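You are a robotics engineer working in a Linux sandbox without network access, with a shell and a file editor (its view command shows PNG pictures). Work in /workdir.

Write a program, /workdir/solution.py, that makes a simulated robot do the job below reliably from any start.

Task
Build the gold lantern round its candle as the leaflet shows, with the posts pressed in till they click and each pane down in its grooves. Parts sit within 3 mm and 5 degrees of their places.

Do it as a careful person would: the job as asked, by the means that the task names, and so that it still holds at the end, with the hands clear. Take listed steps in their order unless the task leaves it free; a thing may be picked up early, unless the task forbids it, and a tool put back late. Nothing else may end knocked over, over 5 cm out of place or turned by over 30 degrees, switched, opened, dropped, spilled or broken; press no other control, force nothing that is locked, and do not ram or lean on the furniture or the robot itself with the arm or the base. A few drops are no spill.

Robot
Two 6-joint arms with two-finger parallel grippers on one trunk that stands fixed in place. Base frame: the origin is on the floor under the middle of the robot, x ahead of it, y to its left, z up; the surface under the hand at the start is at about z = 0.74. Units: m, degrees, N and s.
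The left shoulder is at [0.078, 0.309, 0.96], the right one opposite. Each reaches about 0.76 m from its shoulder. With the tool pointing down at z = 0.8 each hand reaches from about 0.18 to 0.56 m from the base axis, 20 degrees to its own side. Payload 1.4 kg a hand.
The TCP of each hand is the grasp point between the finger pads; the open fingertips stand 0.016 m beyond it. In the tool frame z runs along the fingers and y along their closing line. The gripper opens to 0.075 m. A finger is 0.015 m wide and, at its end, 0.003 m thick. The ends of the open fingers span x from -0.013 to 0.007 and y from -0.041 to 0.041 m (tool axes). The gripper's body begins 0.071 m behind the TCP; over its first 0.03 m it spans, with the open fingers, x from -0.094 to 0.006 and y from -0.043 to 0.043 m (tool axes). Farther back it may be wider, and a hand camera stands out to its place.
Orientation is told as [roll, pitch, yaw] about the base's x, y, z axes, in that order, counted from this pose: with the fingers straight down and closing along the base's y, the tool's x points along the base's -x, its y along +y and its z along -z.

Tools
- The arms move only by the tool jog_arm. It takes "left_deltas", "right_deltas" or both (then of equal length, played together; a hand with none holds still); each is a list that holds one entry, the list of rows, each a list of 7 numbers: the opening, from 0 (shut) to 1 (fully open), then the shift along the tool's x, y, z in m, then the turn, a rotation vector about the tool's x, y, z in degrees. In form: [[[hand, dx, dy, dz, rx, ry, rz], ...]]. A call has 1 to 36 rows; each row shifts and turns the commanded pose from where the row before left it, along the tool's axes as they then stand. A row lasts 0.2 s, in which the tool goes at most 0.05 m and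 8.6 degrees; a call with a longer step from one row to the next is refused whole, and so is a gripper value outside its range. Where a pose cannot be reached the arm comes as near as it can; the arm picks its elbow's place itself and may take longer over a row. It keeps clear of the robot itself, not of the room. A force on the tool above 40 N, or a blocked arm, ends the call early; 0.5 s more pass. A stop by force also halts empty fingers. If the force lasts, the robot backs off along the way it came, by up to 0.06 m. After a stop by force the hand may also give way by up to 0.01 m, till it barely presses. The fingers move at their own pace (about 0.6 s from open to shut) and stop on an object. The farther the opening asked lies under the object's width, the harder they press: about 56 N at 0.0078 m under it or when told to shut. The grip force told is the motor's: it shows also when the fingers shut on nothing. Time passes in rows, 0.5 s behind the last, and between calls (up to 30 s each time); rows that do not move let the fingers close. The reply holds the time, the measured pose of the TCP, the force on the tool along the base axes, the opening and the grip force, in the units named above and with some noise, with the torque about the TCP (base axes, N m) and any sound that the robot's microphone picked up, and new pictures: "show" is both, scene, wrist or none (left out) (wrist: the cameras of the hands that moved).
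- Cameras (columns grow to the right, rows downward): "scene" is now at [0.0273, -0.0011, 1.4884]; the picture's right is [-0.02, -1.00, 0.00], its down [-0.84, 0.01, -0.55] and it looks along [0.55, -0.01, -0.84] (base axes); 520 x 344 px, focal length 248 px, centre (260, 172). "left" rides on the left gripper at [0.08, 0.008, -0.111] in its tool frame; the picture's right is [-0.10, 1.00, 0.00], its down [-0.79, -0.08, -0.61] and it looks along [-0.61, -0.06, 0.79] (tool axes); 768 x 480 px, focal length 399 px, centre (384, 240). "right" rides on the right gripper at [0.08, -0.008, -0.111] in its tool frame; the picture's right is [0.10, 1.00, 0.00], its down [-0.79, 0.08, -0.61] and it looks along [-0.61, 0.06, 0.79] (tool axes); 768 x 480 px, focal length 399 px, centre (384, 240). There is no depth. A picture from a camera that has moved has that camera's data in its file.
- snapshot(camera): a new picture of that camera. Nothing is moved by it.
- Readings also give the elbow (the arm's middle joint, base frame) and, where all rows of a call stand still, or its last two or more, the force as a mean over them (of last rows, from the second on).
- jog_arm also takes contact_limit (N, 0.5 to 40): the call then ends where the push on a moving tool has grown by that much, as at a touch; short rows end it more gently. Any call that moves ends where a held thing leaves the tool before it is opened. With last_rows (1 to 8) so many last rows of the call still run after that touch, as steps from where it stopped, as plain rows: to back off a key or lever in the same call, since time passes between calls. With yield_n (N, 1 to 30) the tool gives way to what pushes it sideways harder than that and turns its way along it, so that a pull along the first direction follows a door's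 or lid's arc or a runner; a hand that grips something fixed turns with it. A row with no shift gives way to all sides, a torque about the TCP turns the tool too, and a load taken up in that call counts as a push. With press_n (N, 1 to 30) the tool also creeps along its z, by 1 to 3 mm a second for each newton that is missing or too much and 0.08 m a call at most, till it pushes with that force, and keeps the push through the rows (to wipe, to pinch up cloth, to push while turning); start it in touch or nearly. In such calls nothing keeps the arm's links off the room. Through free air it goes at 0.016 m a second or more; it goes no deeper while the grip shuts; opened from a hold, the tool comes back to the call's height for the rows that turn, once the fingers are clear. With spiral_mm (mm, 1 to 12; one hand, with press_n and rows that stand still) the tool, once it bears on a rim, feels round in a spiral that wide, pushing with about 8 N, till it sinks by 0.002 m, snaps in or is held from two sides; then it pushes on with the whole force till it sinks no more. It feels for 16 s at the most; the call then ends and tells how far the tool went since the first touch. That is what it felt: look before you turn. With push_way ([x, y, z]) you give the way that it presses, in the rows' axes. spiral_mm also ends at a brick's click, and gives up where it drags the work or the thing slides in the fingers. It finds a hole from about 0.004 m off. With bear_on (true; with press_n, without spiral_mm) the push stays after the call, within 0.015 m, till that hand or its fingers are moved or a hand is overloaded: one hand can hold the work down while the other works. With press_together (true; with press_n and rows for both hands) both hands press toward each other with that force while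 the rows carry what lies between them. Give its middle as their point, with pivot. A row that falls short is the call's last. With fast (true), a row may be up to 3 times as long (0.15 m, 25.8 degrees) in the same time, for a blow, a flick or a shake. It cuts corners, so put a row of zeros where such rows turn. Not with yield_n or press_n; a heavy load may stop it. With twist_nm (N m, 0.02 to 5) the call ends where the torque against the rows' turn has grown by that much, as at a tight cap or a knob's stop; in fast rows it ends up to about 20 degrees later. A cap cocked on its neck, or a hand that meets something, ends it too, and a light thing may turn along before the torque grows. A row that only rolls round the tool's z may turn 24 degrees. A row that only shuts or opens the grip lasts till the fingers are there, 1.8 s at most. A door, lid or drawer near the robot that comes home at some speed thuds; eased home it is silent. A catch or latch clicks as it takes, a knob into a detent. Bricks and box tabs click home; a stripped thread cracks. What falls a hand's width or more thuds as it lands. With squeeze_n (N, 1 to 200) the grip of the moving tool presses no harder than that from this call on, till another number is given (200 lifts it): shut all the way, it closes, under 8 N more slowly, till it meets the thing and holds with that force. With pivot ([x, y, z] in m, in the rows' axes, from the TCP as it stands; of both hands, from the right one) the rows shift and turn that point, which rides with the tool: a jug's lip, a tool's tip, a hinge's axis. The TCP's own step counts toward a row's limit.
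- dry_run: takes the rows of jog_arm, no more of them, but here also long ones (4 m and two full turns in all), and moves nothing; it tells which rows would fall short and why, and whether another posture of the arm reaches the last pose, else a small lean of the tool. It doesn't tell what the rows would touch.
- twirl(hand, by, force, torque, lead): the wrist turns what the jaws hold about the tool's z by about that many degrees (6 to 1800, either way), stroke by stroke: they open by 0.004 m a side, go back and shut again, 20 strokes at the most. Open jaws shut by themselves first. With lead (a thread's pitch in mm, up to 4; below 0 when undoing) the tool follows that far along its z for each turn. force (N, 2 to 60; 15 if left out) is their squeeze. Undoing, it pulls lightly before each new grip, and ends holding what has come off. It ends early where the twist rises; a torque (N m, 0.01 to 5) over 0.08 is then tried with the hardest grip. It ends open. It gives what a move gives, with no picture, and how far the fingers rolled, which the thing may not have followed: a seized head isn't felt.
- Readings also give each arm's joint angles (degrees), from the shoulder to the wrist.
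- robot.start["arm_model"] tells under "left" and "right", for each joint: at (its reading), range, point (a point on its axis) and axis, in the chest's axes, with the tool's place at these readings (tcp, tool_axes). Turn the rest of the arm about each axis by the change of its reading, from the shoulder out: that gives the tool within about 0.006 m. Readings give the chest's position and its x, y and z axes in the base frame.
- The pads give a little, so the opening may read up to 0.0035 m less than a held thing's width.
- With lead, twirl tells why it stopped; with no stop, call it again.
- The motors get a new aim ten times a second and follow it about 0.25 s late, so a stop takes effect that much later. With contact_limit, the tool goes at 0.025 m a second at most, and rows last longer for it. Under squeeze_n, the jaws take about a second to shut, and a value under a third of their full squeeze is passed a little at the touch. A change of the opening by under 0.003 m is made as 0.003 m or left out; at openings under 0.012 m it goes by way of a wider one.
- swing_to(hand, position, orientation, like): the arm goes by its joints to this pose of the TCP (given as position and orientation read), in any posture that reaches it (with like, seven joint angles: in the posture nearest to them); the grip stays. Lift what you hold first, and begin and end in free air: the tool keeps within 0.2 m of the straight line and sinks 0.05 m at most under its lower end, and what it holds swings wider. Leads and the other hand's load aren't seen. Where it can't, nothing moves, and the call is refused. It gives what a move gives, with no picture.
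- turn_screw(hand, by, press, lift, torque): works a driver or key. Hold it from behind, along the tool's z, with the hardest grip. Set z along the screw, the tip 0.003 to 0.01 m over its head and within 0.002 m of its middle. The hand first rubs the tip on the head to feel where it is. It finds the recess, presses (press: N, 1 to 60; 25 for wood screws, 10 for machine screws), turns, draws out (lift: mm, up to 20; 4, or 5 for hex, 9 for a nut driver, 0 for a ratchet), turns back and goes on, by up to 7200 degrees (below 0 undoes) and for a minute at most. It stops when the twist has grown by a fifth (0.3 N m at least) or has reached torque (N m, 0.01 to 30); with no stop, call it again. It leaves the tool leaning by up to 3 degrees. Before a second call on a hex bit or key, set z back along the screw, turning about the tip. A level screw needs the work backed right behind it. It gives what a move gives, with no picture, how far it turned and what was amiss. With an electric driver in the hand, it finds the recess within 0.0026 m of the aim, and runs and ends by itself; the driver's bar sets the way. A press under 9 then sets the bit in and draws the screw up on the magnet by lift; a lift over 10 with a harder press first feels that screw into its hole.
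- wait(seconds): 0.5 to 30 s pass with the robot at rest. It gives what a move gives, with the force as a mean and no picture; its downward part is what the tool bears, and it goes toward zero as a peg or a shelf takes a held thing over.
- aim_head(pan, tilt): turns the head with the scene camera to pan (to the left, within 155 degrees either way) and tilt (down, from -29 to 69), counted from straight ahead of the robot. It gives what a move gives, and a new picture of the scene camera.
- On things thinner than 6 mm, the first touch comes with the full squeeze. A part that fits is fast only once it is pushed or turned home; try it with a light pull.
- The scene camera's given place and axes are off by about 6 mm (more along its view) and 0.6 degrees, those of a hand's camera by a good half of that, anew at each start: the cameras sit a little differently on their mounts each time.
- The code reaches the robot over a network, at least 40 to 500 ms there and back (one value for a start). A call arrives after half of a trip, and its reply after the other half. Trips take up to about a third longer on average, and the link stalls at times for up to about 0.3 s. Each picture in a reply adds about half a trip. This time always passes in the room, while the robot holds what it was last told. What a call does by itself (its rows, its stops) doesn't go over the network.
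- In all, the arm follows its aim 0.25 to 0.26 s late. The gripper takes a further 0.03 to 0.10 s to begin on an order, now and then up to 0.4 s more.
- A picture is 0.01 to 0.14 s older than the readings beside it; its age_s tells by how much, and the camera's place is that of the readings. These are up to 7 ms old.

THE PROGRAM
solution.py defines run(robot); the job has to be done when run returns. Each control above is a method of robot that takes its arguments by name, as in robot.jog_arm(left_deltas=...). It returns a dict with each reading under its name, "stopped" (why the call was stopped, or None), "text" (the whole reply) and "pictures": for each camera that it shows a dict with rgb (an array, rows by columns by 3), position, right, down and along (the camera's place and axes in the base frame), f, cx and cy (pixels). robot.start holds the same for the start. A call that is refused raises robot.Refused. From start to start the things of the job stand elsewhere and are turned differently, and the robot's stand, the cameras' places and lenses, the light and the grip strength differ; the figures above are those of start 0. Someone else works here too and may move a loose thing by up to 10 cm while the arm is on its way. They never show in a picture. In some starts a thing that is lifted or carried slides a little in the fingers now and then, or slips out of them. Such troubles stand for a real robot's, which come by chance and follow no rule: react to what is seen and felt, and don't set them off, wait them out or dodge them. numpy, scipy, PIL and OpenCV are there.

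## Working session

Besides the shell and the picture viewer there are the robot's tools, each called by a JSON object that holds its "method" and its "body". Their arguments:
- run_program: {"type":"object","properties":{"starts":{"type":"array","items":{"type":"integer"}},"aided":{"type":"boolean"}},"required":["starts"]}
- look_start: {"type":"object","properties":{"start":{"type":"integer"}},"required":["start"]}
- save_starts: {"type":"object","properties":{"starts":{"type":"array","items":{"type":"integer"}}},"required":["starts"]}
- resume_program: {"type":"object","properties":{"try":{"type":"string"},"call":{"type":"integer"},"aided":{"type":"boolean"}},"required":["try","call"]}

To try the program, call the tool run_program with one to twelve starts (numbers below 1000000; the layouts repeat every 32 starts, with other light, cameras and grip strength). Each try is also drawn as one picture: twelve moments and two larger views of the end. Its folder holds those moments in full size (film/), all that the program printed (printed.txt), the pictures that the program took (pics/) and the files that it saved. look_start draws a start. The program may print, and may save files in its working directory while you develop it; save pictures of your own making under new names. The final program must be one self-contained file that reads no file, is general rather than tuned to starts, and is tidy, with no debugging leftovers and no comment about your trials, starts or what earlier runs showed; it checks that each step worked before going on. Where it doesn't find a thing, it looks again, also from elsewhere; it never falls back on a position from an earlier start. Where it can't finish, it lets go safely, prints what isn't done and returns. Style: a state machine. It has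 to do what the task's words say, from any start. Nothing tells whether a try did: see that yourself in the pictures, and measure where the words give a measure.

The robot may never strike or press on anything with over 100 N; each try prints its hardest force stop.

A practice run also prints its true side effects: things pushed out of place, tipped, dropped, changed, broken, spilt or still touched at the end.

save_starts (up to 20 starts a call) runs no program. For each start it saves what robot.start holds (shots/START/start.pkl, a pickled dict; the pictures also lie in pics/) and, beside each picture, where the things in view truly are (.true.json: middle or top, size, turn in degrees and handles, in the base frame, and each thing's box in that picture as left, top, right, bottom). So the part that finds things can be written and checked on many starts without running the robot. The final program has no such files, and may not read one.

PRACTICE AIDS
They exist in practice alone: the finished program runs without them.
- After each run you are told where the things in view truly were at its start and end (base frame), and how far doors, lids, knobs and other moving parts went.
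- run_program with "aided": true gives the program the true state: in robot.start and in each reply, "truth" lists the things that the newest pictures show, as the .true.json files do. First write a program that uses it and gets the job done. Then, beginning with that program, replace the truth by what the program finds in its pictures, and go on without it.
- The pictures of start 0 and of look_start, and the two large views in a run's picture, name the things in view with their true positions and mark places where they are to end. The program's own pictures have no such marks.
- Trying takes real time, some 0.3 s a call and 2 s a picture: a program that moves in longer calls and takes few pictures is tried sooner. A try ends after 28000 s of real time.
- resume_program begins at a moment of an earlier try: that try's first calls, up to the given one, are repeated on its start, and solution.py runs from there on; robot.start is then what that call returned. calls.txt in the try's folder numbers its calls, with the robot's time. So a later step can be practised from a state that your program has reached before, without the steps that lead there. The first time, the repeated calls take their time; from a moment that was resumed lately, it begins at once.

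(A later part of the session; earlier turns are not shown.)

View /workdir/view/b.png

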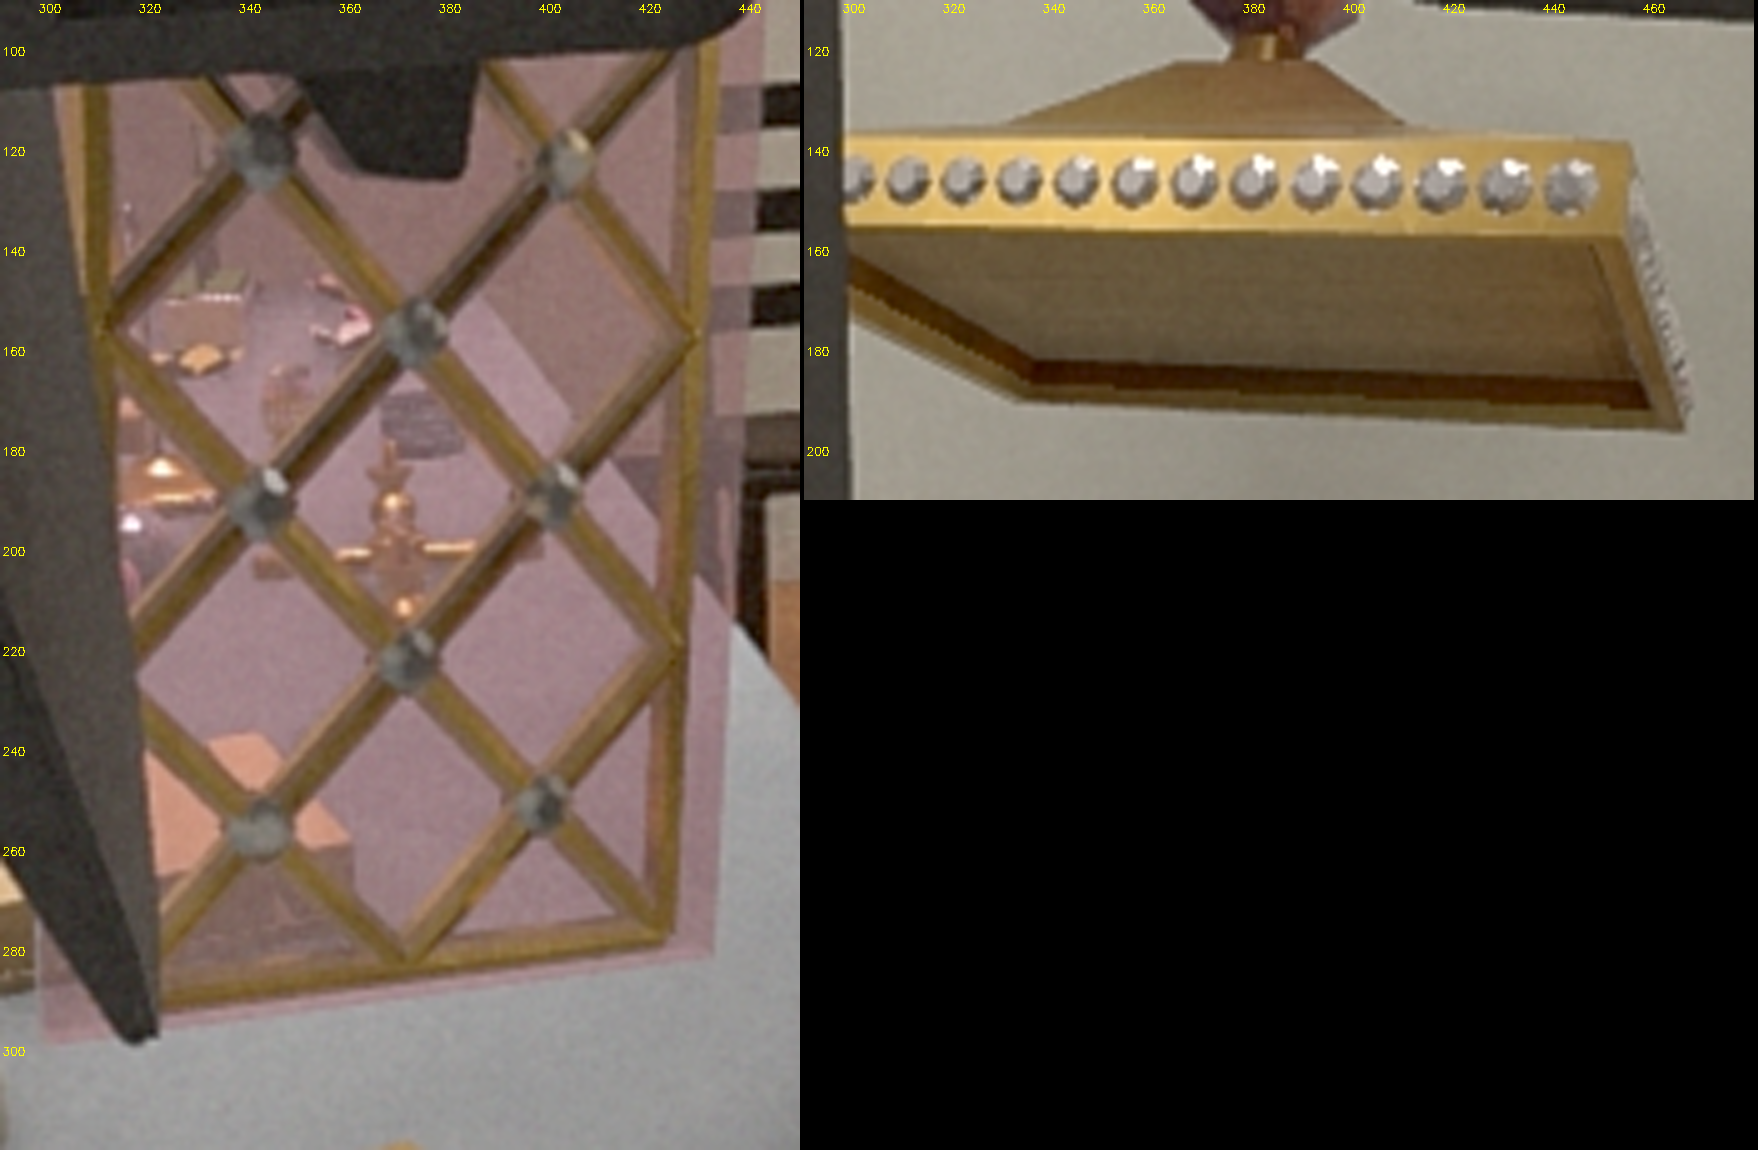

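View /workdir/view/a.png

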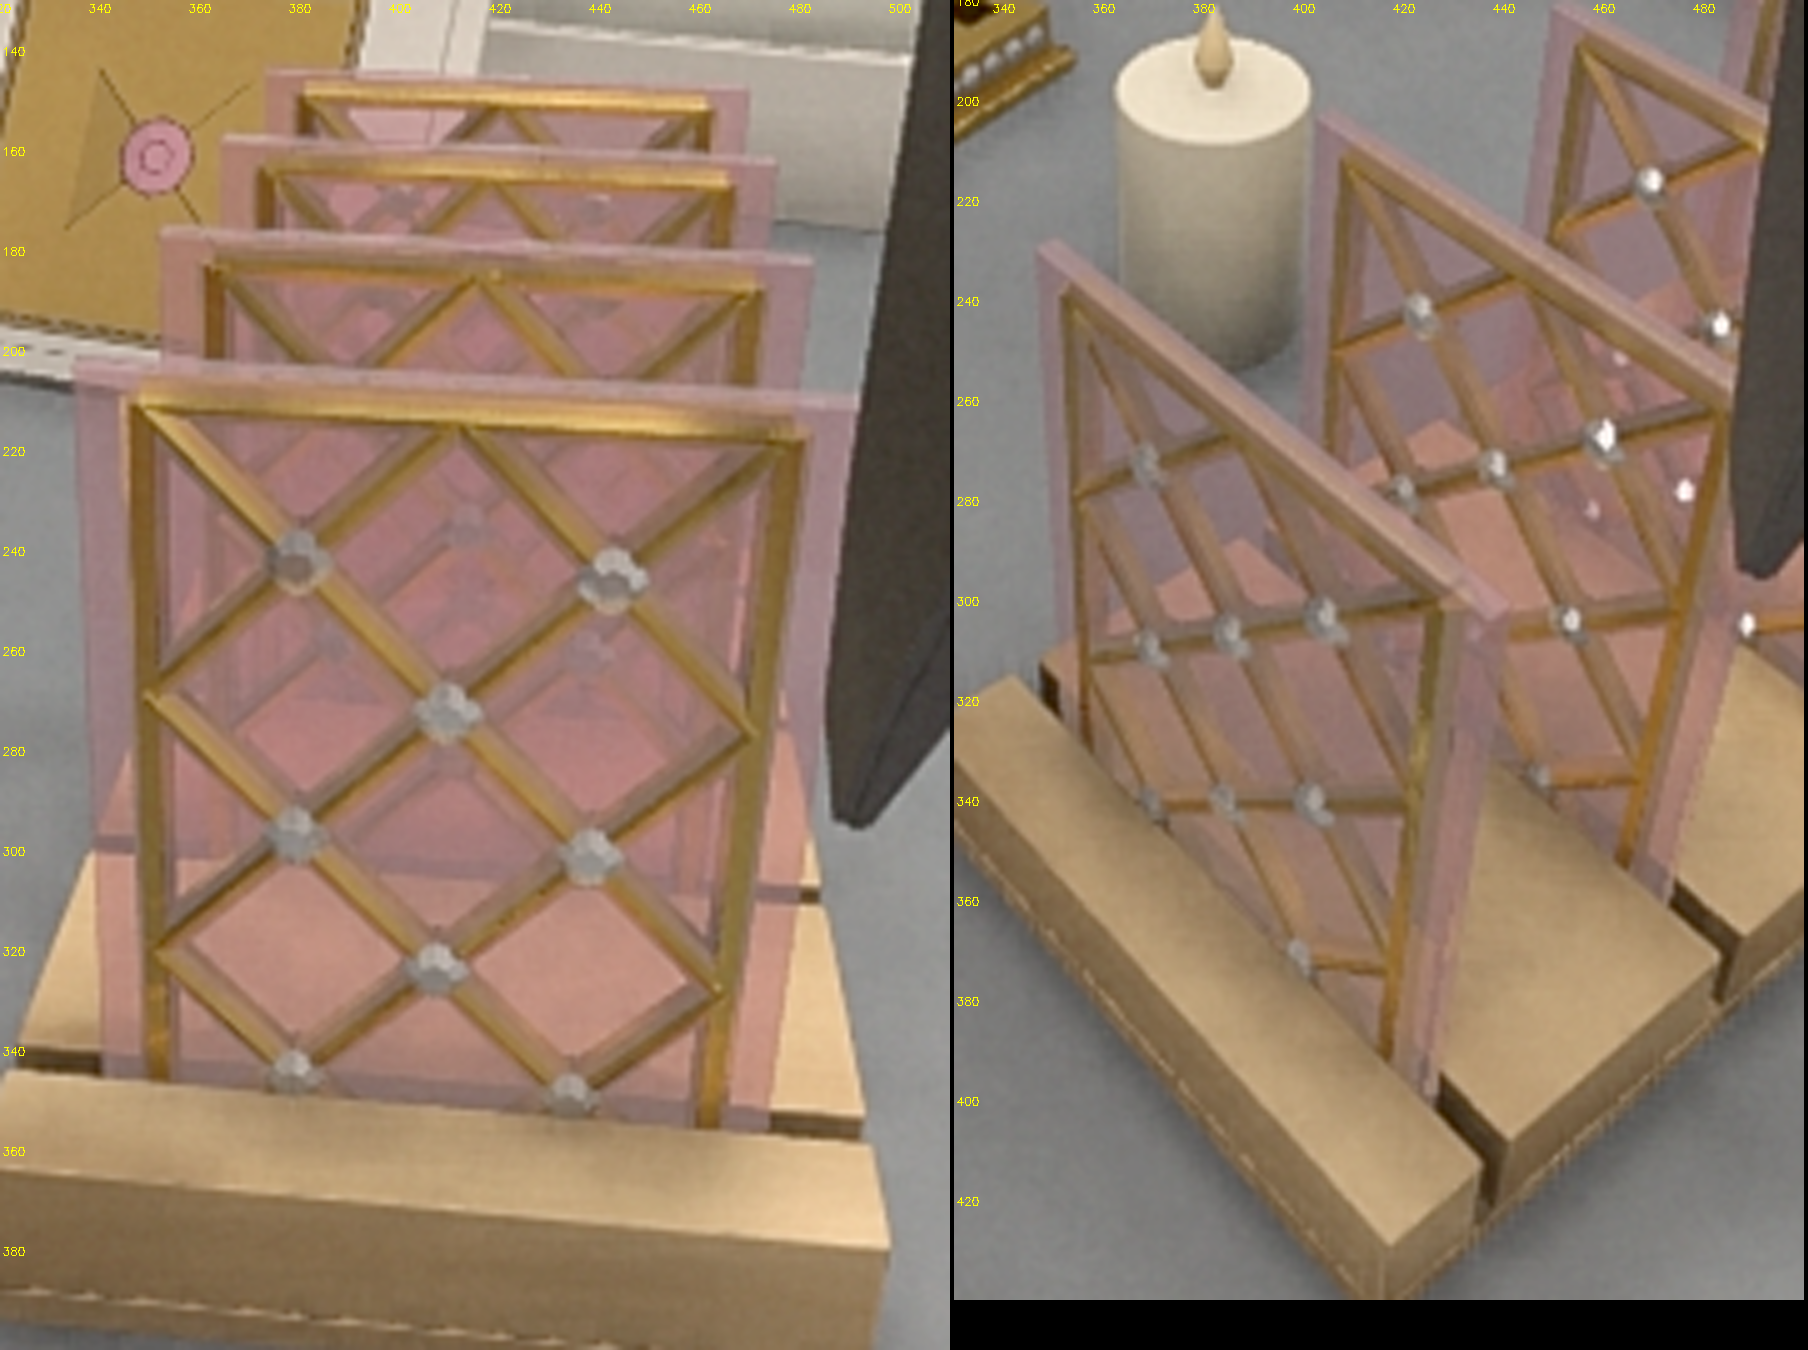

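```bash
cd /workdir; ls; ls src dev runs; wc -l src/* dev/*
```

```text
dev
pics
runs
shots
solution.py
src
start0
view
dev:
_all.py
cams.py
crop.py
exp1.py
exp2.py
exp3.py
exp4.py
exp5.py
kin.py
kin0.py
kin_.py
lib0.py
lib1.py
load.py
mont.py
show.py
survey.py
survey2.py
t1.py
t2.py
t3.py
t4.py
t5.py
t6.py
vis0.py
z.py
zoom.py

runs:
002_start1
004_start0
005_start6
006_start6
007_start6
008_start6

src:
00_head.py
10_geometry.py
20_shapes_core.py
22_gripper.py
30_vision.py
    5 src/00_head.py
   90 src/10_geometry.py
   72 src/20_shapes_core.py
   21 src/22_gripper.py
  184 src/30_vision.py
  372 dev/_all.py
   11 dev/cams.py
   12 dev/crop.py
   24 dev/exp1.py
   21 dev/exp2.py
   34 dev/exp3.py
   27 dev/exp4.py
   35 dev/exp5.py
   38 dev/kin.py
   18 dev/kin0.py
   27 dev/kin_.py
   29 dev/lib0.py
   43 dev/lib1.py
   55 dev/load.py
   14 dev/mont.py
   10 dev/show.py
   17 dev/survey.py
   14 dev/survey2.py
    8 dev/t1.py
   14 dev/t2.py
   13 dev/t3.py
   28 dev/t4.py
   28 dev/t5.py
   15 dev/t6.py
   40 dev/vis0.py
   14 dev/z.py
   18 dev/zoom.py
 1351 total
```

```bash
cd /workdir; cat src/00_head.py src/10_geometry.py src/20_shapes_core.py src/22_gripper.py src/30_vision.py
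```

```text
import cv2
import numpy as np
from scipy.spatial import ConvexHull
from scipy.spatial.transform import Rotation

# --------------------------------------------------------------------------
# Rigid geometry. Poses are 4 x 4 matrices in metres; angles are in degrees.
# --------------------------------------------------------------------------
X, Y, Z = np.eye(3)


def rot(vector):
    """Rotation matrix of a rotation vector in degrees."""
    return cv2.Rodrigues(np.radians(np.asarray(vector, float)))[0]


def rotvec(R):
    return Rotation.from_matrix(R).as_rotvec(degrees=True)


def pose(R=np.eye(3), t=(0, 0, 0)):
    T = np.eye(4)
    T[:3, :3], T[:3, 3] = R, t
    return T


def shift(x=0.0, y=0.0, z=0.0):
    return pose(t=(x, y, z))


def spin(degrees):
    return pose(rot(Z * degrees))


def inv(T):
    return pose(T[:3, :3].T, -T[:3, :3].T @ T[:3, 3])


def carry(T, points):
    return np.asarray(points, float) @ T[:3, :3].T + T[:3, 3]


def nudge(x):
    """Small pose from three shifts in mm and three turns in degrees."""
    return pose(rot(x[3:6]), np.asarray(x[:3], float) / 1000)


def offset(T):
    """The inverse of nudge."""
    return np.r_[T[:3, 3] * 1000, rotvec(T[:3, :3])]


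def about(point, T):
    """The motion T, done with its origin at a point."""
    return pose(t=point) @ T @ pose(t=-np.asarray(point))


def standing(x, y, yaw, z):
    return pose(rot(Z * yaw), (x, y, z))


def yaw_of(T):
    return np.degrees(np.arctan2(T[1, 0], T[0, 0]))


def lean_of(T):
    return np.degrees(np.arccos(np.clip(T[2, 2], -1, 1)))


def bearing(v):
    return np.degrees(np.arctan2(v[1], v[0]))


def heading(degrees):
    return rot(Z * degrees)[:, 0]


def wrap(degrees, period=360.0):
    return (degrees + period / 2) % period - period / 2


def norm(v):
    return float(np.linalg.norm(v))


def unit(v):
    return np.asarray(v, float) / norm(v)


def blend(A, B, part):
    """The pose that lies a part of the straight way from A to B."""
    turn = rotvec(A[:3, :3].T @ B[:3, :3])
    return pose(A[:3, :3] @ rot(turn * part), A[:3, 3] + (B[:3, 3] - A[:3, 3]) * part)


# --------------------------------------------------------------------------
# Shapes: convex solids that hide things, and edges that show in pictures
# --------------------------------------------------------------------------
def hull(points):
    """A convex solid, as the planes round some points given in mm."""
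    planes = ConvexHull(np.asarray(points, float) / 1000).equations
    return planes[np.unique(planes.round(4), axis=0, return_index=True)[1]]


def corners(half_x, half_y, z, x=0.0, y=0.0):
    return [(x + a * half_x, y + b * half_y, z) for a, b in ((-1, -1), (1, -1), (1, 1), (-1, 1))]


def block(half_x, half_y, low, high, x=0.0, y=0.0):
    return hull(corners(half_x, half_y, low, x, y) + corners(half_x, half_y, high, x, y))


def round_points(radius, z, count):
    angles = np.linspace(0, 2 * np.pi, count, endpoint=False)
    return np.stack([radius * np.cos(angles), radius * np.sin(angles), np.full(count, float(z))], 1)


def cylinder(radius, low, high):
    return hull(np.vstack([round_points(radius, z, 16) for z in (low, high)]))


def line(a, b, step=4.0, trim=1.5):
    """Edge samples (point, direction) between two points given in mm."""
    a, b = np.asarray(a, float), np.asarray(b, float)
    length, way = norm(b - a), unit(b - a)
    trim = min(trim, length / 4)
    places = np.linspace(trim, length - trim, max(2, int(round(length / step))))
    return np.hstack([(a + way * places[:, None]) / 1000, np.tile(way, (len(places), 1))])


def outline(points, step=4.0):
    return np.vstack([line(a, b, step) for a, b in zip(points, list(points[1:]) + [points[0]])])


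def circle(radius, z, count):
    points = round_points(radius, z, count)
    return np.hstack([points / 1000, np.cross(Z, points) / radius])


def turned(edges, degrees):
    R = rot(Z * degrees)
    return np.hstack([edges[:, :3] @ R.T, edges[:, 3:] @ R.T])


def fourfold(edges):
    return np.vstack([turned(edges, 90 * k) for k in range(4)])


def flanks(radius, low, high, eye, step=3.0):
    """The two lines along which the eye sees an upright cylinder end."""
    spread = np.degrees(np.arccos(min(1.0, radius / 1000 / norm(eye[:2]))))
    feet = [heading(bearing(eye) + side * spread) * radius for side in (-1, 1)]
    return np.vstack([line(foot + Z * low, foot + Z * high, step) for foot in feet])


class Shape:
    """extra(eye) gives the edges that depend on the viewpoint. A warm shape
    is redder than whatever is usually behind it."""

    def __init__(self, solids, edges=(), extra=None, warm=False):
        self.solids, self.extra, self.warm = list(solids), extra, warm
        self.edges = np.vstack(list(edges)) if len(edges) else np.zeros((0, 6))

    def edges_from(self, eye):
        return self.edges if self.extra is None else np.vstack([self.edges, self.extra(eye)])


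def gripper_shape(side, opening):
    """A gripper in its tool frame. The left one mirrors the right one."""
    half, mirror = opening * 500, 1 if side == "right" else -1
    solids, edges = [block(50, 45, -101, -69, x=-44), block(4, 30, -70, -61, 1, -mirror * (half - 5))], []
    for sign in (-1, 1):
        def at(x, y, z):
            return x, sign * (y + half), z
        root = [at(6.8, 7.6, -12), at(6.8, 0.5, -12), at(-28, 0.6, -12), at(-28, 7.6, -12)]
        solids.append(hull(root + [at(x, y, 15.5) for x in (6.8, -4.6) for y in (0, 2.7)]))
        solids.append(hull(root + [at(x, y, z) for x in (6.8, -62) for y in (3, 25) for z in (-51, -68)]))
        edges += [line(at(6.8, 2.65, 15.2), at(6.8, 7.6, -12), 2.8),
                  line(at(6.8, 7.6, -12), at(6.8, 22.7, -48), 3),
                  line(at(-4.6, 0, 15.2), at(-18.2, 0.1, 0), 2.4),
                  line(at(-18.2, 0.1, 0), at(-40.2, 1.6, -25), 3.5),
                  line(at(6.8, 0.5, 15.2), at(6.8, 2.2, 15.2), 0.5, 0.2),
                  line(at(6.8, 0, 15.2), at(-4.6, 0, 15.2), 3.3)]
    if opening > 0.05:
        edges.append(line((4.3, mirror * (28 - half), -61.3), (4.3, mirror * (14 - half), -61.3), 1.5))
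    return Shape(solids), Shape([], edges)


# --------------------------------------------------------------------------
# Pictures, and fitting the edges of known shapes to them
# --------------------------------------------------------------------------
class View:
    """A picture with its camera."""

    def __init__(self, picture):
        self.rgb = picture["rgb"]
        axes = np.array([picture["right"], picture["down"], picture["along"]], float).T
        self.camera = pose(Rotation.from_matrix(axes).as_matrix(), picture["position"])
        self.f = float(picture["f"])
        self.centre = np.array([picture["cx"], picture["cy"]], float) - 0.5
        self.size = np.array(self.rgb.shape[1::-1])
        r, g, b = cv2.split(cv2.GaussianBlur(self.rgb.astype(np.float32), (0, 0), 0.7))
        self.grey = (r + g + b) / 3
        self.channels = cv2.merge([self.grey, 1.2 * (r - b), 1.2 * (r + b - 2 * g)])
        self.warm = np.log((r + 12) / (b + 12))
        self.pink = np.log((r + 12) * (b + 12) / (g + 12) ** 2)

    def pixels(self, points):
        """Pixels of points given in the camera's frame."""
        return points[..., :2] / np.maximum(points[..., 2:], 1e-3) * self.f + self.centre

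    def rays(self, pixels):
        """Directions, in the camera's frame, through pixels."""
        flat = (np.asarray(pixels, float) - self.centre) / self.f
        return np.concatenate([flat, np.ones_like(flat[..., :1])], -1)

    def inside(self, pixels, margin=0):
        return np.all((pixels >= margin) & (pixels <= self.size - 1 - margin), -1)


def sample(image, pixels):
    """Values of an image at a two-dimensional array of pixels."""
    pixels = np.asarray(pixels, np.float32)
    return cv2.remap(image, pixels[..., 0], pixels[..., 1], cv2.INTER_LINEAR,
                     borderMode=cv2.BORDER_REPLICATE)


def blocked(solids, eye, points, grow):
    """Which points the convex solids, grown by a margin, hide from the eye."""
    hidden = np.zeros(len(points), bool)
    for planes in solids:
        at_eye = planes[:, :3] @ eye + planes[:, 3] - grow
        at_point = points @ planes[:, :3].T + planes[:, 3] - grow
        slope = at_point - at_eye
        cross = -at_eye / np.where(np.abs(slope) < 1e-12, 1e-12, slope)
        enter = np.where(slope < 0, cross, 0).max(1)
        leave = np.where(slope >= 0, cross, 1).min(1)
        hidden |= np.maximum(enter, 0) < np.minimum(leave, 1)
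    return hidden


class Term:
    """A shape in a view. place(x) gives its pose in the camera's frame for the
    parameters x. Without fitted, it only hides what lies behind it."""

    def __init__(self, view, shape, place, fitted=True, margin=0.001, name=None):
        self.view, self.shape, self.place = view, shape, place
        self.fitted, self.margin, self.name = fitted, margin, name


def visible_edges(term, terms, x):
    """The edge samples of a term that its view shows."""
    T = term.place(x)
    eye = inv(T)[:3, 3]
    edges = term.shape.edges_from(eye)
    points = carry(T, edges[:, :3])
    keep = (points[:, 2] > 0.02) & term.view.inside(term.view.pixels(points), 3)
    edges, points = edges[keep], points[keep]
    keep = ~blocked(term.shape.solids, eye, edges[:, :3], -0.0003)
    edges, points = edges[keep], points[keep]
    for other in terms:
        if other.view is term.view and other is not term and len(edges):
            back = inv(other.place(x))
            keep = ~blocked(other.shape.solids, back[:3, 3], carry(back, points), other.margin)
            edges, points = edges[keep], points[keep]
    return edges


def edge_profiles(view, pixels, normals, signs, reach):
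    """Edge strength along each normal. A sign tells that the colour gets less
    warm along the normal, as it does from gold to the background."""
    steps = np.arange(-reach - 1, reach + 2)
    line = pixels[:, None] + normals[:, None] * steps[None, :, None]
    along = normals[:, None, ::-1] * [1.5, -1.5]
    values = sum(sample(view.channels, line + along * k) for k in (-1, 0, 1)) / 3
    slope = values[:, 2:] - values[:, :-2]
    level = cv2.blur(values[..., 0], (9, 1))[:, 1:-1] + 25
    strength = np.linalg.norm(slope, axis=2) / level
    agree = -slope[..., 1] / (np.linalg.norm(slope, axis=2) + 1e-6)
    strength *= np.where(signs[:, None] != 0, np.clip(0.55 + agree * signs[:, None], 0.15, 1.3), 1)
    return strength * view.inside(line[:, 1:-1], 1)


def nearest_peaks(strength, spread):
    """For each sample and each offset: the best edge nearby and its weight."""
    n, width = strength.shape
    left, mid, right = strength[:, :-2], strength[:, 1:-1], strength[:, 2:]
    is_peak = (mid > left) & (mid >= right) & (mid > 0.035)
    fine = 0.5 * (left - right) / np.minimum(left - 2 * mid + right, -1e-6)
    steps = np.arange(width) - width // 2
    places = steps[1:-1] + np.clip(fine, -0.5, 0.5)
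    weights = np.where(is_peak, mid ** 2 / (mid ** 2 + 0.10 ** 2), 0)
    best = np.argsort(-weights, 1)[:, :8]
    places, weights = np.take_along_axis(places, best, 1), np.take_along_axis(weights, best, 1)
    near = weights[:, None] / (1 + ((places[:, None] - steps[None, :, None]) / spread) ** 2)
    pick = near.argmax(2)
    return np.take_along_axis(places, pick, 1), np.take_along_axis(weights, pick, 1)


class Fit:
    """The outcome of fit_edges: parameters, their covariance, and for each
    name how many edge samples were in view and what share met an edge."""

    def __init__(self, x, covariance, counts, shares, score):
        self.x, self.covariance, self.score = x, covariance, score
        self.counts, self.shares = counts, shares

    def good(self, name, share=0.5, count=20):
        return self.counts.get(name, 0) >= count and self.shares.get(name, 0) >= share


def fit_edges(terms, sigma, reach=16, tries=48, start=None):
    """Find the parameters x (prior: zero, give or take sigma) that lay the
    terms' edges on those of the pictures, searching reach pixels to each side."""
    sigma = np.asarray(sigma, float)
    size = len(sigma)
    x = np.zeros(size) if start is None else np.array(start, float)
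    prior = np.diag(1 / sigma ** 2)
    noise = 1.5
    random = np.random.default_rng(0)
    for reach, tries, spreads in ((reach, tries, (5, 3, 1.5)), (6, 1, (2, 1.2)), (4, 1, (1.0,))):
        slopes, strengths, names = [], [], []
        for term in (t for t in terms if t.fitted):
            edges = visible_edges(term, terms, x)
            if not len(edges):
                continue
            T, view = term.place(x), term.view
            pixels = view.pixels(carry(T, edges[:, :3]))
            along = view.pixels(carry(T, edges[:, :3] + edges[:, 3:6] * 1e-4)) - pixels
            normals = along[:, ::-1] * [1, -1] / (np.linalg.norm(along, axis=1)[:, None] + 1e-9)
            slope = np.zeros((len(edges), size))
            for k, step in enumerate(np.eye(size) * 0.01):
                moved = term.place(x + step)
                if not np.array_equal(moved, T):
                    slope[:, k] = ((view.pixels(carry(moved, edges[:, :3])) - pixels) * normals).sum(1) * 100
            signs = np.zeros(len(edges))
            if term.shape.warm:
                back, depth = inv(T), carry(T, edges[:, :3])[:, 2:] + 0.3
                sides = [blocked(term.shape.solids, back[:3, 3],
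                                 carry(back, view.rays(pixels + normals * k) * depth), 0) for k in (-2, 2)]
                signs = sides[0] * 1.0 - sides[1]
            slopes.append(slope)
            strengths.append(edge_profiles(view, pixels, normals, signs, reach))
            names += [term.name] * len(edges)
        if not slopes:
            return Fit(x, np.diag(sigma ** 2), {}, {}, 0.0)
        J, strength, names = np.vstack(slopes), np.vstack(strengths), np.array(names)
        outer = (J[:, :, None] * J[:, None, :]).reshape(len(J), -1)
        steps = random.normal(size=(tries, size)) * sigma
        steps *= np.minimum(1, 0.6 * reach / (np.sqrt(((steps @ J.T) ** 2).mean(1)) + 1e-9))[:, None]
        steps[0] = 0
        rows = np.arange(len(J))
        for spread in spreads:
            places, weights = nearest_peaks(strength, spread)
            for _ in range(4):
                at = steps @ J.T
                index = np.clip(np.rint(at).astype(int) + reach, 0, 2 * reach)
                aim = places[rows, index]
                near = 1 / (1 + ((aim - at) / spread) ** 2)
                w = weights[rows, index] * near ** 2 / noise ** 2
                H = (w @ outer).reshape(-1, size, size) + prior
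                steps = np.linalg.solve(H, ((w * aim) @ J - x / sigma ** 2)[..., None])[..., 0]
        support = weights[rows, index] * near
        scores = support.sum(1) - 0.5 * noise ** 2 * (((x + steps) / sigma) ** 2).sum(1)
        best = scores.argmax()
        x = x + steps[best]
    met = (np.abs(aim - at)[best] < 1.3) & (weights[rows, index][best] > 0.2)
    counts = {name: int((names == name).sum()) for name in set(names)}
    shares = {name: float(met[names == name].mean()) for name in set(names)}
    return Fit(x, np.linalg.inv(H[best]), counts, shares, float(scores[best]))
```

```bash
cd /workdir; cat dev/load.py dev/kin.py dev/lib1.py dev/t2.py dev/show.py dev/z.py
```

```text
import glob,pickle,sys,os,time
W='/workdir/'
def source(upto=99): return ''.join(open(f).read() for f in sorted(glob.glob(W+'src/*.py')) if int(os.path.basename(f)[:2])<=upto)
open(W+'dev/_all.py','w').write(source())
from _all import *
np.set_printoptions(precision=2,suppress=True,linewidth=170)
def overlay(view,terms,x,sc=1,cols=((0,255,0),(255,255,0),(255,0,255),(0,0,255),(0,255,255),(255,128,0))):
    im=cv2.resize((255*(view.rgb[:,:,::-1]/255.)**.8).astype(np.uint8),None,fx=sc,fy=sc,interpolation=cv2.INTER_CUBIC)
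    for i,t in enumerate([t for t in terms if t.view is view and t.fitted]):
        e=visible_edges(t,terms,x)
        for u in view.pixels(carry(t.place(x),e[:,:3])):
            u=np.round((u+.5)*sc-.5).astype(int)
            k=1 if sc<2 else 2
            im[u[1]:u[1]+k,u[0]:u[0]+k]=cols[i%len(cols)]
    return im
def grid(ims,cols,out='a',flip=True):
    ims=[i[::-1,::-1] if flip else i for i in ims]
    H=max(a.shape[0] for a in ims);Wd=max(a.shape[1] for a in ims)
    ims=[cv2.copyMakeBorder(np.ascontiguousarray(a),0,H-a.shape[0],0,Wd-a.shape[1],0) for a in ims]
    while len(ims)%cols: ims.append(ims[0]*0)
    cv2.imwrite(W+'view/%s.png'%out,np.vstack([np.hstack(ims[i:i+cols]) for i in range(0,len(ims),cols)]))
def rpy2R(o): return Rotation.from_euler('xyz',o,degrees=True).as_matrix()@np.diag([-1.,1,-1])
def loadlog(run):
    out=[]
    for l in pickle.load(open(glob.glob(W+'runs/%s*/log.pkl'%run)[0],'rb')):
        side,pic=list(l['pictures'].items())[0];v=View(pic);v.side=side;v.log=l
        if side!='scene':
            v.tool=pose(rpy2R(l['last'][side+'_orientation']),l['last'][side+'_position']);v.opening=l['last'][side+'_opening'];v.q=l['last'][side+'_joint angles']
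        out.append(v)
    return out
def calib(pairs,make,d0,sig_pose,rounds=4,sig_d=2.0,reach=16):
    """pairs: list of (view,T_cam_obj guess). make(d)->Shape with fixed sample count. Returns d, poses."""
    d=np.array(d0,float);Ts=[T for _,T in pairs]
    for it in range(rounds):
        S=make(d);A=np.eye(len(d))/sig_d**2;b=(np.array(d0)-d)/sig_d**2;sh=[]
        for i,(v,_) in enumerate(pairs):
            t=Term(v,S,lambda x,T=Ts[i]:T@nudge(x),name='a');f=fit_edges([t],sig_pose,reach=reach if it==0 else 6,tries=48 if it==0 else 1);Ts[i]=T=t.place(f.x);sh.append(f.shares.get('a',0))
            eye=inv(T)[:3,3];e=S.edges_from(eye);px=v.pixels(carry(T,e[:,:3]))
            keep=v.inside(px,4)&~blocked(S.solids,eye,e[:,:3],-.0003)
            e=e[keep];px=px[keep];al=v.pixels(carry(T,e[:,:3]+e[:,3:]*1e-4))-px;n=al[:,::-1]*[1,-1]/np.linalg.norm(al,axis=1)[:,None]
            Jp=np.array([((v.pixels(carry(T@nudge(s),e[:,:3]))-px)*n).sum(1)*100 for s in np.eye(6)*.01]).T
            Jd=np.array([((v.pixels(carry(T,make(d+s).edges_from(eye)[keep][:,:3]))-px)*n).sum(1)*1000 for s in np.eye(len(d))*.001]).T
            pl,w=nearest_peaks(edge_profiles(v,px,n,np.zeros(len(e)),6),2.5);r=pl[:,6];w=w[:,6]/(1+(r/(2.5 if it<rounds-2 else 1.2))**2)**2
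            Hp=Jp.T@(Jp*w[:,None])+np.diag(1/np.array(sig_pose)**2);C=Jd.T@(Jp*w[:,None]);K=C@np.linalg.inv(Hp)
            A+=Jd.T@(Jd*w[:,None])-K@C.T;b+=Jd.T@(w*r)-K@(Jp.T@(w*r))
        d=d+np.linalg.solve(A,b);print(d,np.round(np.mean(sh),2))
    return d,Ts
def mounts(start):
    d=pickle.load(open(W+f'shots/{start}/start.pkl','rb')) if isinstance(start,int) else start;o={}
    for side in('left','right'):
        v=View(d['pictures'][side]);tool=pose(rpy2R(d[side+'_orientation']),d[side+'_position']);M=inv(tool)@v.camera
        M[:3,3]=[.0805,.008*(1 if side=='left' else -1),-.1105]
        t=Term(v,gripper_shape(side,d[side+'_opening'])[1],lambda x:inv(M@nudge(x)),name='f')
        o[side]=M@nudge(fit_edges([t],[4,4,4,.3,.3,.3],reach=40,tries=200).x)
    return o
import numpy as np
from scipy.spatial.transform import Rotation as Rot
R0=np.diag([-1.,1,-1])
def rpy2R(o): return Rot.from_euler('xyz',o,degrees=True).as_matrix()@R0
LO=np.array([-148,-88,2,-88,2,-118.]);HI=np.array([173,118,175,88,178,118.])
def ik(side,p,R):
    s=1 if side=='left' else -1
    w=np.asarray(p)-0.1663*R[:,2]-0.044*R[:,0]-[0.06,0.3*s,0.96]
    az=np.arctan2(w[1],w[0]);c,sn=np.cos(az),np.sin(az)
    Rl=np.array([[c,sn,0],[-sn,c,0],[0,0,1]])@R
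    z=Rl[:,2];phi=np.arctan2(-z[0],-z[2]);b=np.arcsin(np.clip(z[1],-1,1))
    u=np.hypot(w[0],w[1])-0.02+0.074*np.sin(phi);h=w[2]+0.074*np.cos(phi)
    l1,l2=0.264,np.hypot(.245,.06);d=np.hypot(u,h)
    k=(d*d-l1*l1-l2*l2)/(2*l1*l2)
    if abs(k)>1: return None
    e=np.arccos(k)
    sh=np.arctan2(u,h)-np.arctan2(l2*np.sin(e),l1+l2*np.cos(e))
    el=np.degrees(e+np.arctan2(.06,.245))
    wr=np.degrees(phi-sh)-el+180
    M=(Rot.from_euler('xy',[b,phi]).as_matrix()).T@Rl@R0
    roll=np.degrees(np.arctan2(M[1,0],M[0,0]))
    return np.array([-s*np.degrees(az),np.degrees(sh),el,wr,90+s*np.degrees(b),s*roll])
def margin(side,p,R):
    q=ik(side,p,R)
    if q is None: return -99
    lo=LO.copy();lo[2]=16
    return min((q-lo).min(),(HI-q).min())
if __name__=='__main__':
    np.set_printoptions(precision=1,suppress=True,linewidth=160)
    print(ik('left',[0.2755,0.4415,0.9641],rpy2R([.7,-.1,.1])))
    print(ik('right',[0.4439,-0.011,0.9964],rpy2R([.3,-19,0])))
    print(ik('right',[0.2486,-0.3472,0.8333],rpy2R([10.5,-1.5,-79.5])))
    for z in (0.76,0.8,0.85,0.88,0.9,0.92,0.95,0.98,1.0,1.02,1.05):
        o=[]
        for pit in (10,0,-10,-20,-30,-45,-60,-90):
            ok=[r for r in np.arange(0.05,0.9,0.005) if margin('left',[0.06+r,0.3,z],rpy2R([0,pit,0]))>3]
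            o.append('%4d: %.2f-%.2f'%(pit,min(ok),max(ok)) if ok else '%4d:    -     '%pit)
        print(z,'\t',*o)
import pickle,time,os
def R2rpy(R): return Rot.from_matrix(R@R0).as_euler('xyz',degrees=True)
def Rz(a): return Rot.from_euler('z',a,degrees=True).as_matrix()
def Ry(a): return Rot.from_euler('y',a,degrees=True).as_matrix()
def Rx(a): return Rot.from_euler('x',a,degrees=True).as_matrix()
def tool(yaw,tilt=0,side=0): return Rz(yaw)@Ry(-tilt)@Rx(side)@R0
LOG=[]
class A:
    def __init__(s,robot,side):
        s.r=robot;s.side=side;s.last=robot.start;s.g=1.0
        s.p=np.array(s.last[side+'_position']);s.R=rpy2R(s.last[side+'_orientation'])
    def az(s,p): return np.degrees(np.arctan2(p[1]-(.3 if s.side=='left' else -.3),p[0]-.06))
    def meas(s): return np.array(s.last[s.side+'_position']),rpy2R(s.last[s.side+'_orientation'])
    def rows(s,p,R,step=0.04,rstep=8):
        p0,Ra=s.p,s.R
        rv=Rot.from_matrix(Ra.T@R).as_rotvec(degrees=True)
        n=int(max(1,np.ceil(np.linalg.norm(p-p0)/step),np.ceil(np.linalg.norm(rv)/rstep)))
        out=[];Rc=Ra
        for i in range(n):
            out.append([s.g,*(Rc.T@(p-p0)/n),*(rv/n)])
            Rc=Rc@Rot.from_rotvec(rv/n,degrees=True).as_matrix()
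            if margin(s.side,p0+(p-p0)*(i+1)/n,Rc)<1: print('UNREACHABLE',p,R2rpy(R),ik(s.side,p0+(p-p0)*(i+1)/n,Rc)); return None
        return [[float(x) for x in r] for r in out]
    def go(s,p,R=None,step=0.04,hold=0,rebase=False,**k):
        if rebase: s.p,s.R=s.meas()
        R=s.R if R is None else R
        p=np.array(p,float)
        rows=s.rows(p,R,step)
        if rows is None: return None
        rows+=[[s.g,0,0,0,0,0,0]]*hold
        while rows:
            s.last=s.r.jog_arm(**{s.side+'_deltas':[rows[:36]]},**k); rows=rows[36:]
        s.p,s.R=p,R
        l=s.last;pm,Rm=s.meas()
        extra=[x for x in l['text'].split('\n') if not x.startswith(('left_','right_','chest','head','t:','right joints','left joints'))]
        print(s.side[0],'cmd',np.round(p,4),'err',np.round((pm-p)*1000,1),np.round(Rot.from_matrix(Rm@R.T).as_rotvec(degrees=True),1),'F',l[s.side+'_ft_force'],'op',l[s.side+'_opening'],l[s.side+'_gripper_force'],l['stopped'],'t',l['t'],extra or '')
        return l
    def grip(s,g,**k):
        s.g=g; return s.go(s.p,**k)
    def snap(s,cam=None,tag=''):
        r=s.r.snapshot(camera=cam or s.side); d=dict(r);d['tag']=tag;d['last']={k:v for k,v in s.last.items() if k!='pictures'};LOG.append(d);return r
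def save(): pickle.dump(LOG,open('log.pkl','wb'))
def things(r,name): return [t for t in r['truth'] if t['name']==name]
from load import *
V=loadlog('005');V=[v for i,v in enumerate(V) if i not in(8,14)];Ms=mounts(6)
def make(d):
    a,h,s,w,ro,ri,hf,zb,zr=d
    return Shape([block(68,68,0,hf),block(a,a,hf,h),cylinder(ro,h,zr)],
      [fourfold(np.vstack([line((-a,a,h),(a,a,h),a/15.),line((-68,68,zb),(68,68,zb),5),line((a,a,hf),(a,a,h),(h-hf)/4),outline(corners(w,w,h,s,s),w/2.5)])),circle(ro,zr,40),circle(ri,zr,40),circle(ro+.01,h,40)],warm=True)
B=standing(.363,-.038,-152,.74)
d,Ts=calib([(v,inv(v.tool@Ms[v.side])@B) for v in V],make,[63,19,48,6.3,25,22.5,5,1,29],[6,6,6,3,3,3],rounds=14,sig_d=np.array(1.0))
ims=[]
for v,T in zip(V,Ts):
    cam=B@inv(T);E=inv(v.tool)@cam@inv(Ms[v.side])
    print(v.side,'tool-frame err',offset(E),'world',v.tool[:3,:3]@offset(E)[:3],v.tool[:3,:3]@offset(E)[3:],v.q)
    ims.append(overlay(v,[Term(v,make(d),lambda x:T)],0,3)[:840,450:1800])
grid([ims[i] for i in (3,4)],1)
from load import *
# show.py run tag-or-indices cols scale
V=loadlog(sys.argv[1]);sel=sys.argv[2]
idx=[int(i) for i in sel.split(',')] if sel[0].isdigit() or sel[0]=='-' else [i for i,v in enumerate(V) if v.log['tag']==sel]
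sc=float(sys.argv[4]);ims=[]
for i in idx:
    v=V[i];im=(255*(v.rgb[:,:,::-1]/255.)**.8).astype(np.uint8)
    if v.side!='scene': im=im[::-1,::-1]
    im=cv2.resize(im,None,fx=sc,fy=sc,interpolation=cv2.INTER_AREA);cv2.putText(im,'%d %s %s'%(i,v.side,v.log['tag']),(4,16),0,.5,(0,255,255),1);ims.append(im)
grid(ims,int(sys.argv[3]),flip=False)
from load import *
# z.py run scale gamma idx x0 y0 x1 y1 ...  side by side, upright coordinates
V=loadlog(sys.argv[1]);sc=float(sys.argv[2]);g=float(sys.argv[3]);a=list(map(int,sys.argv[4:]));ims=[]
while a:
    i,x0,y0,x1,y1=a[:5];a=a[5:];v=V[i]
    im=v.rgb[:,:,::-1]
    if v.side!='scene': im=im[::-1,::-1]
    im=np.clip(255*(im[y0:y1,x0:x1]/255.)**g,0,255).astype(np.uint8)
    im=cv2.resize(im,None,fx=sc,fy=sc,interpolation=cv2.INTER_CUBIC)
    for x in range(-(-x0//20)*20,x1,20): cv2.putText(im,str(x),(int((x-x0)*sc)-12,12),0,.38,(0,255,255),1)
    for y in range(-(-y0//20)*20,y1,20): cv2.putText(im,str(y),(2,int((y-y0)*sc)+5),0,.38,(0,255,255),1)
    ims.append(im)
H=max(i.shape[0] for i in ims)
cv2.imwrite(W+'view/a.png',np.hstack([cv2.copyMakeBorder(i,0,H-i.shape[0],0,4,0) for i in ims]))
```

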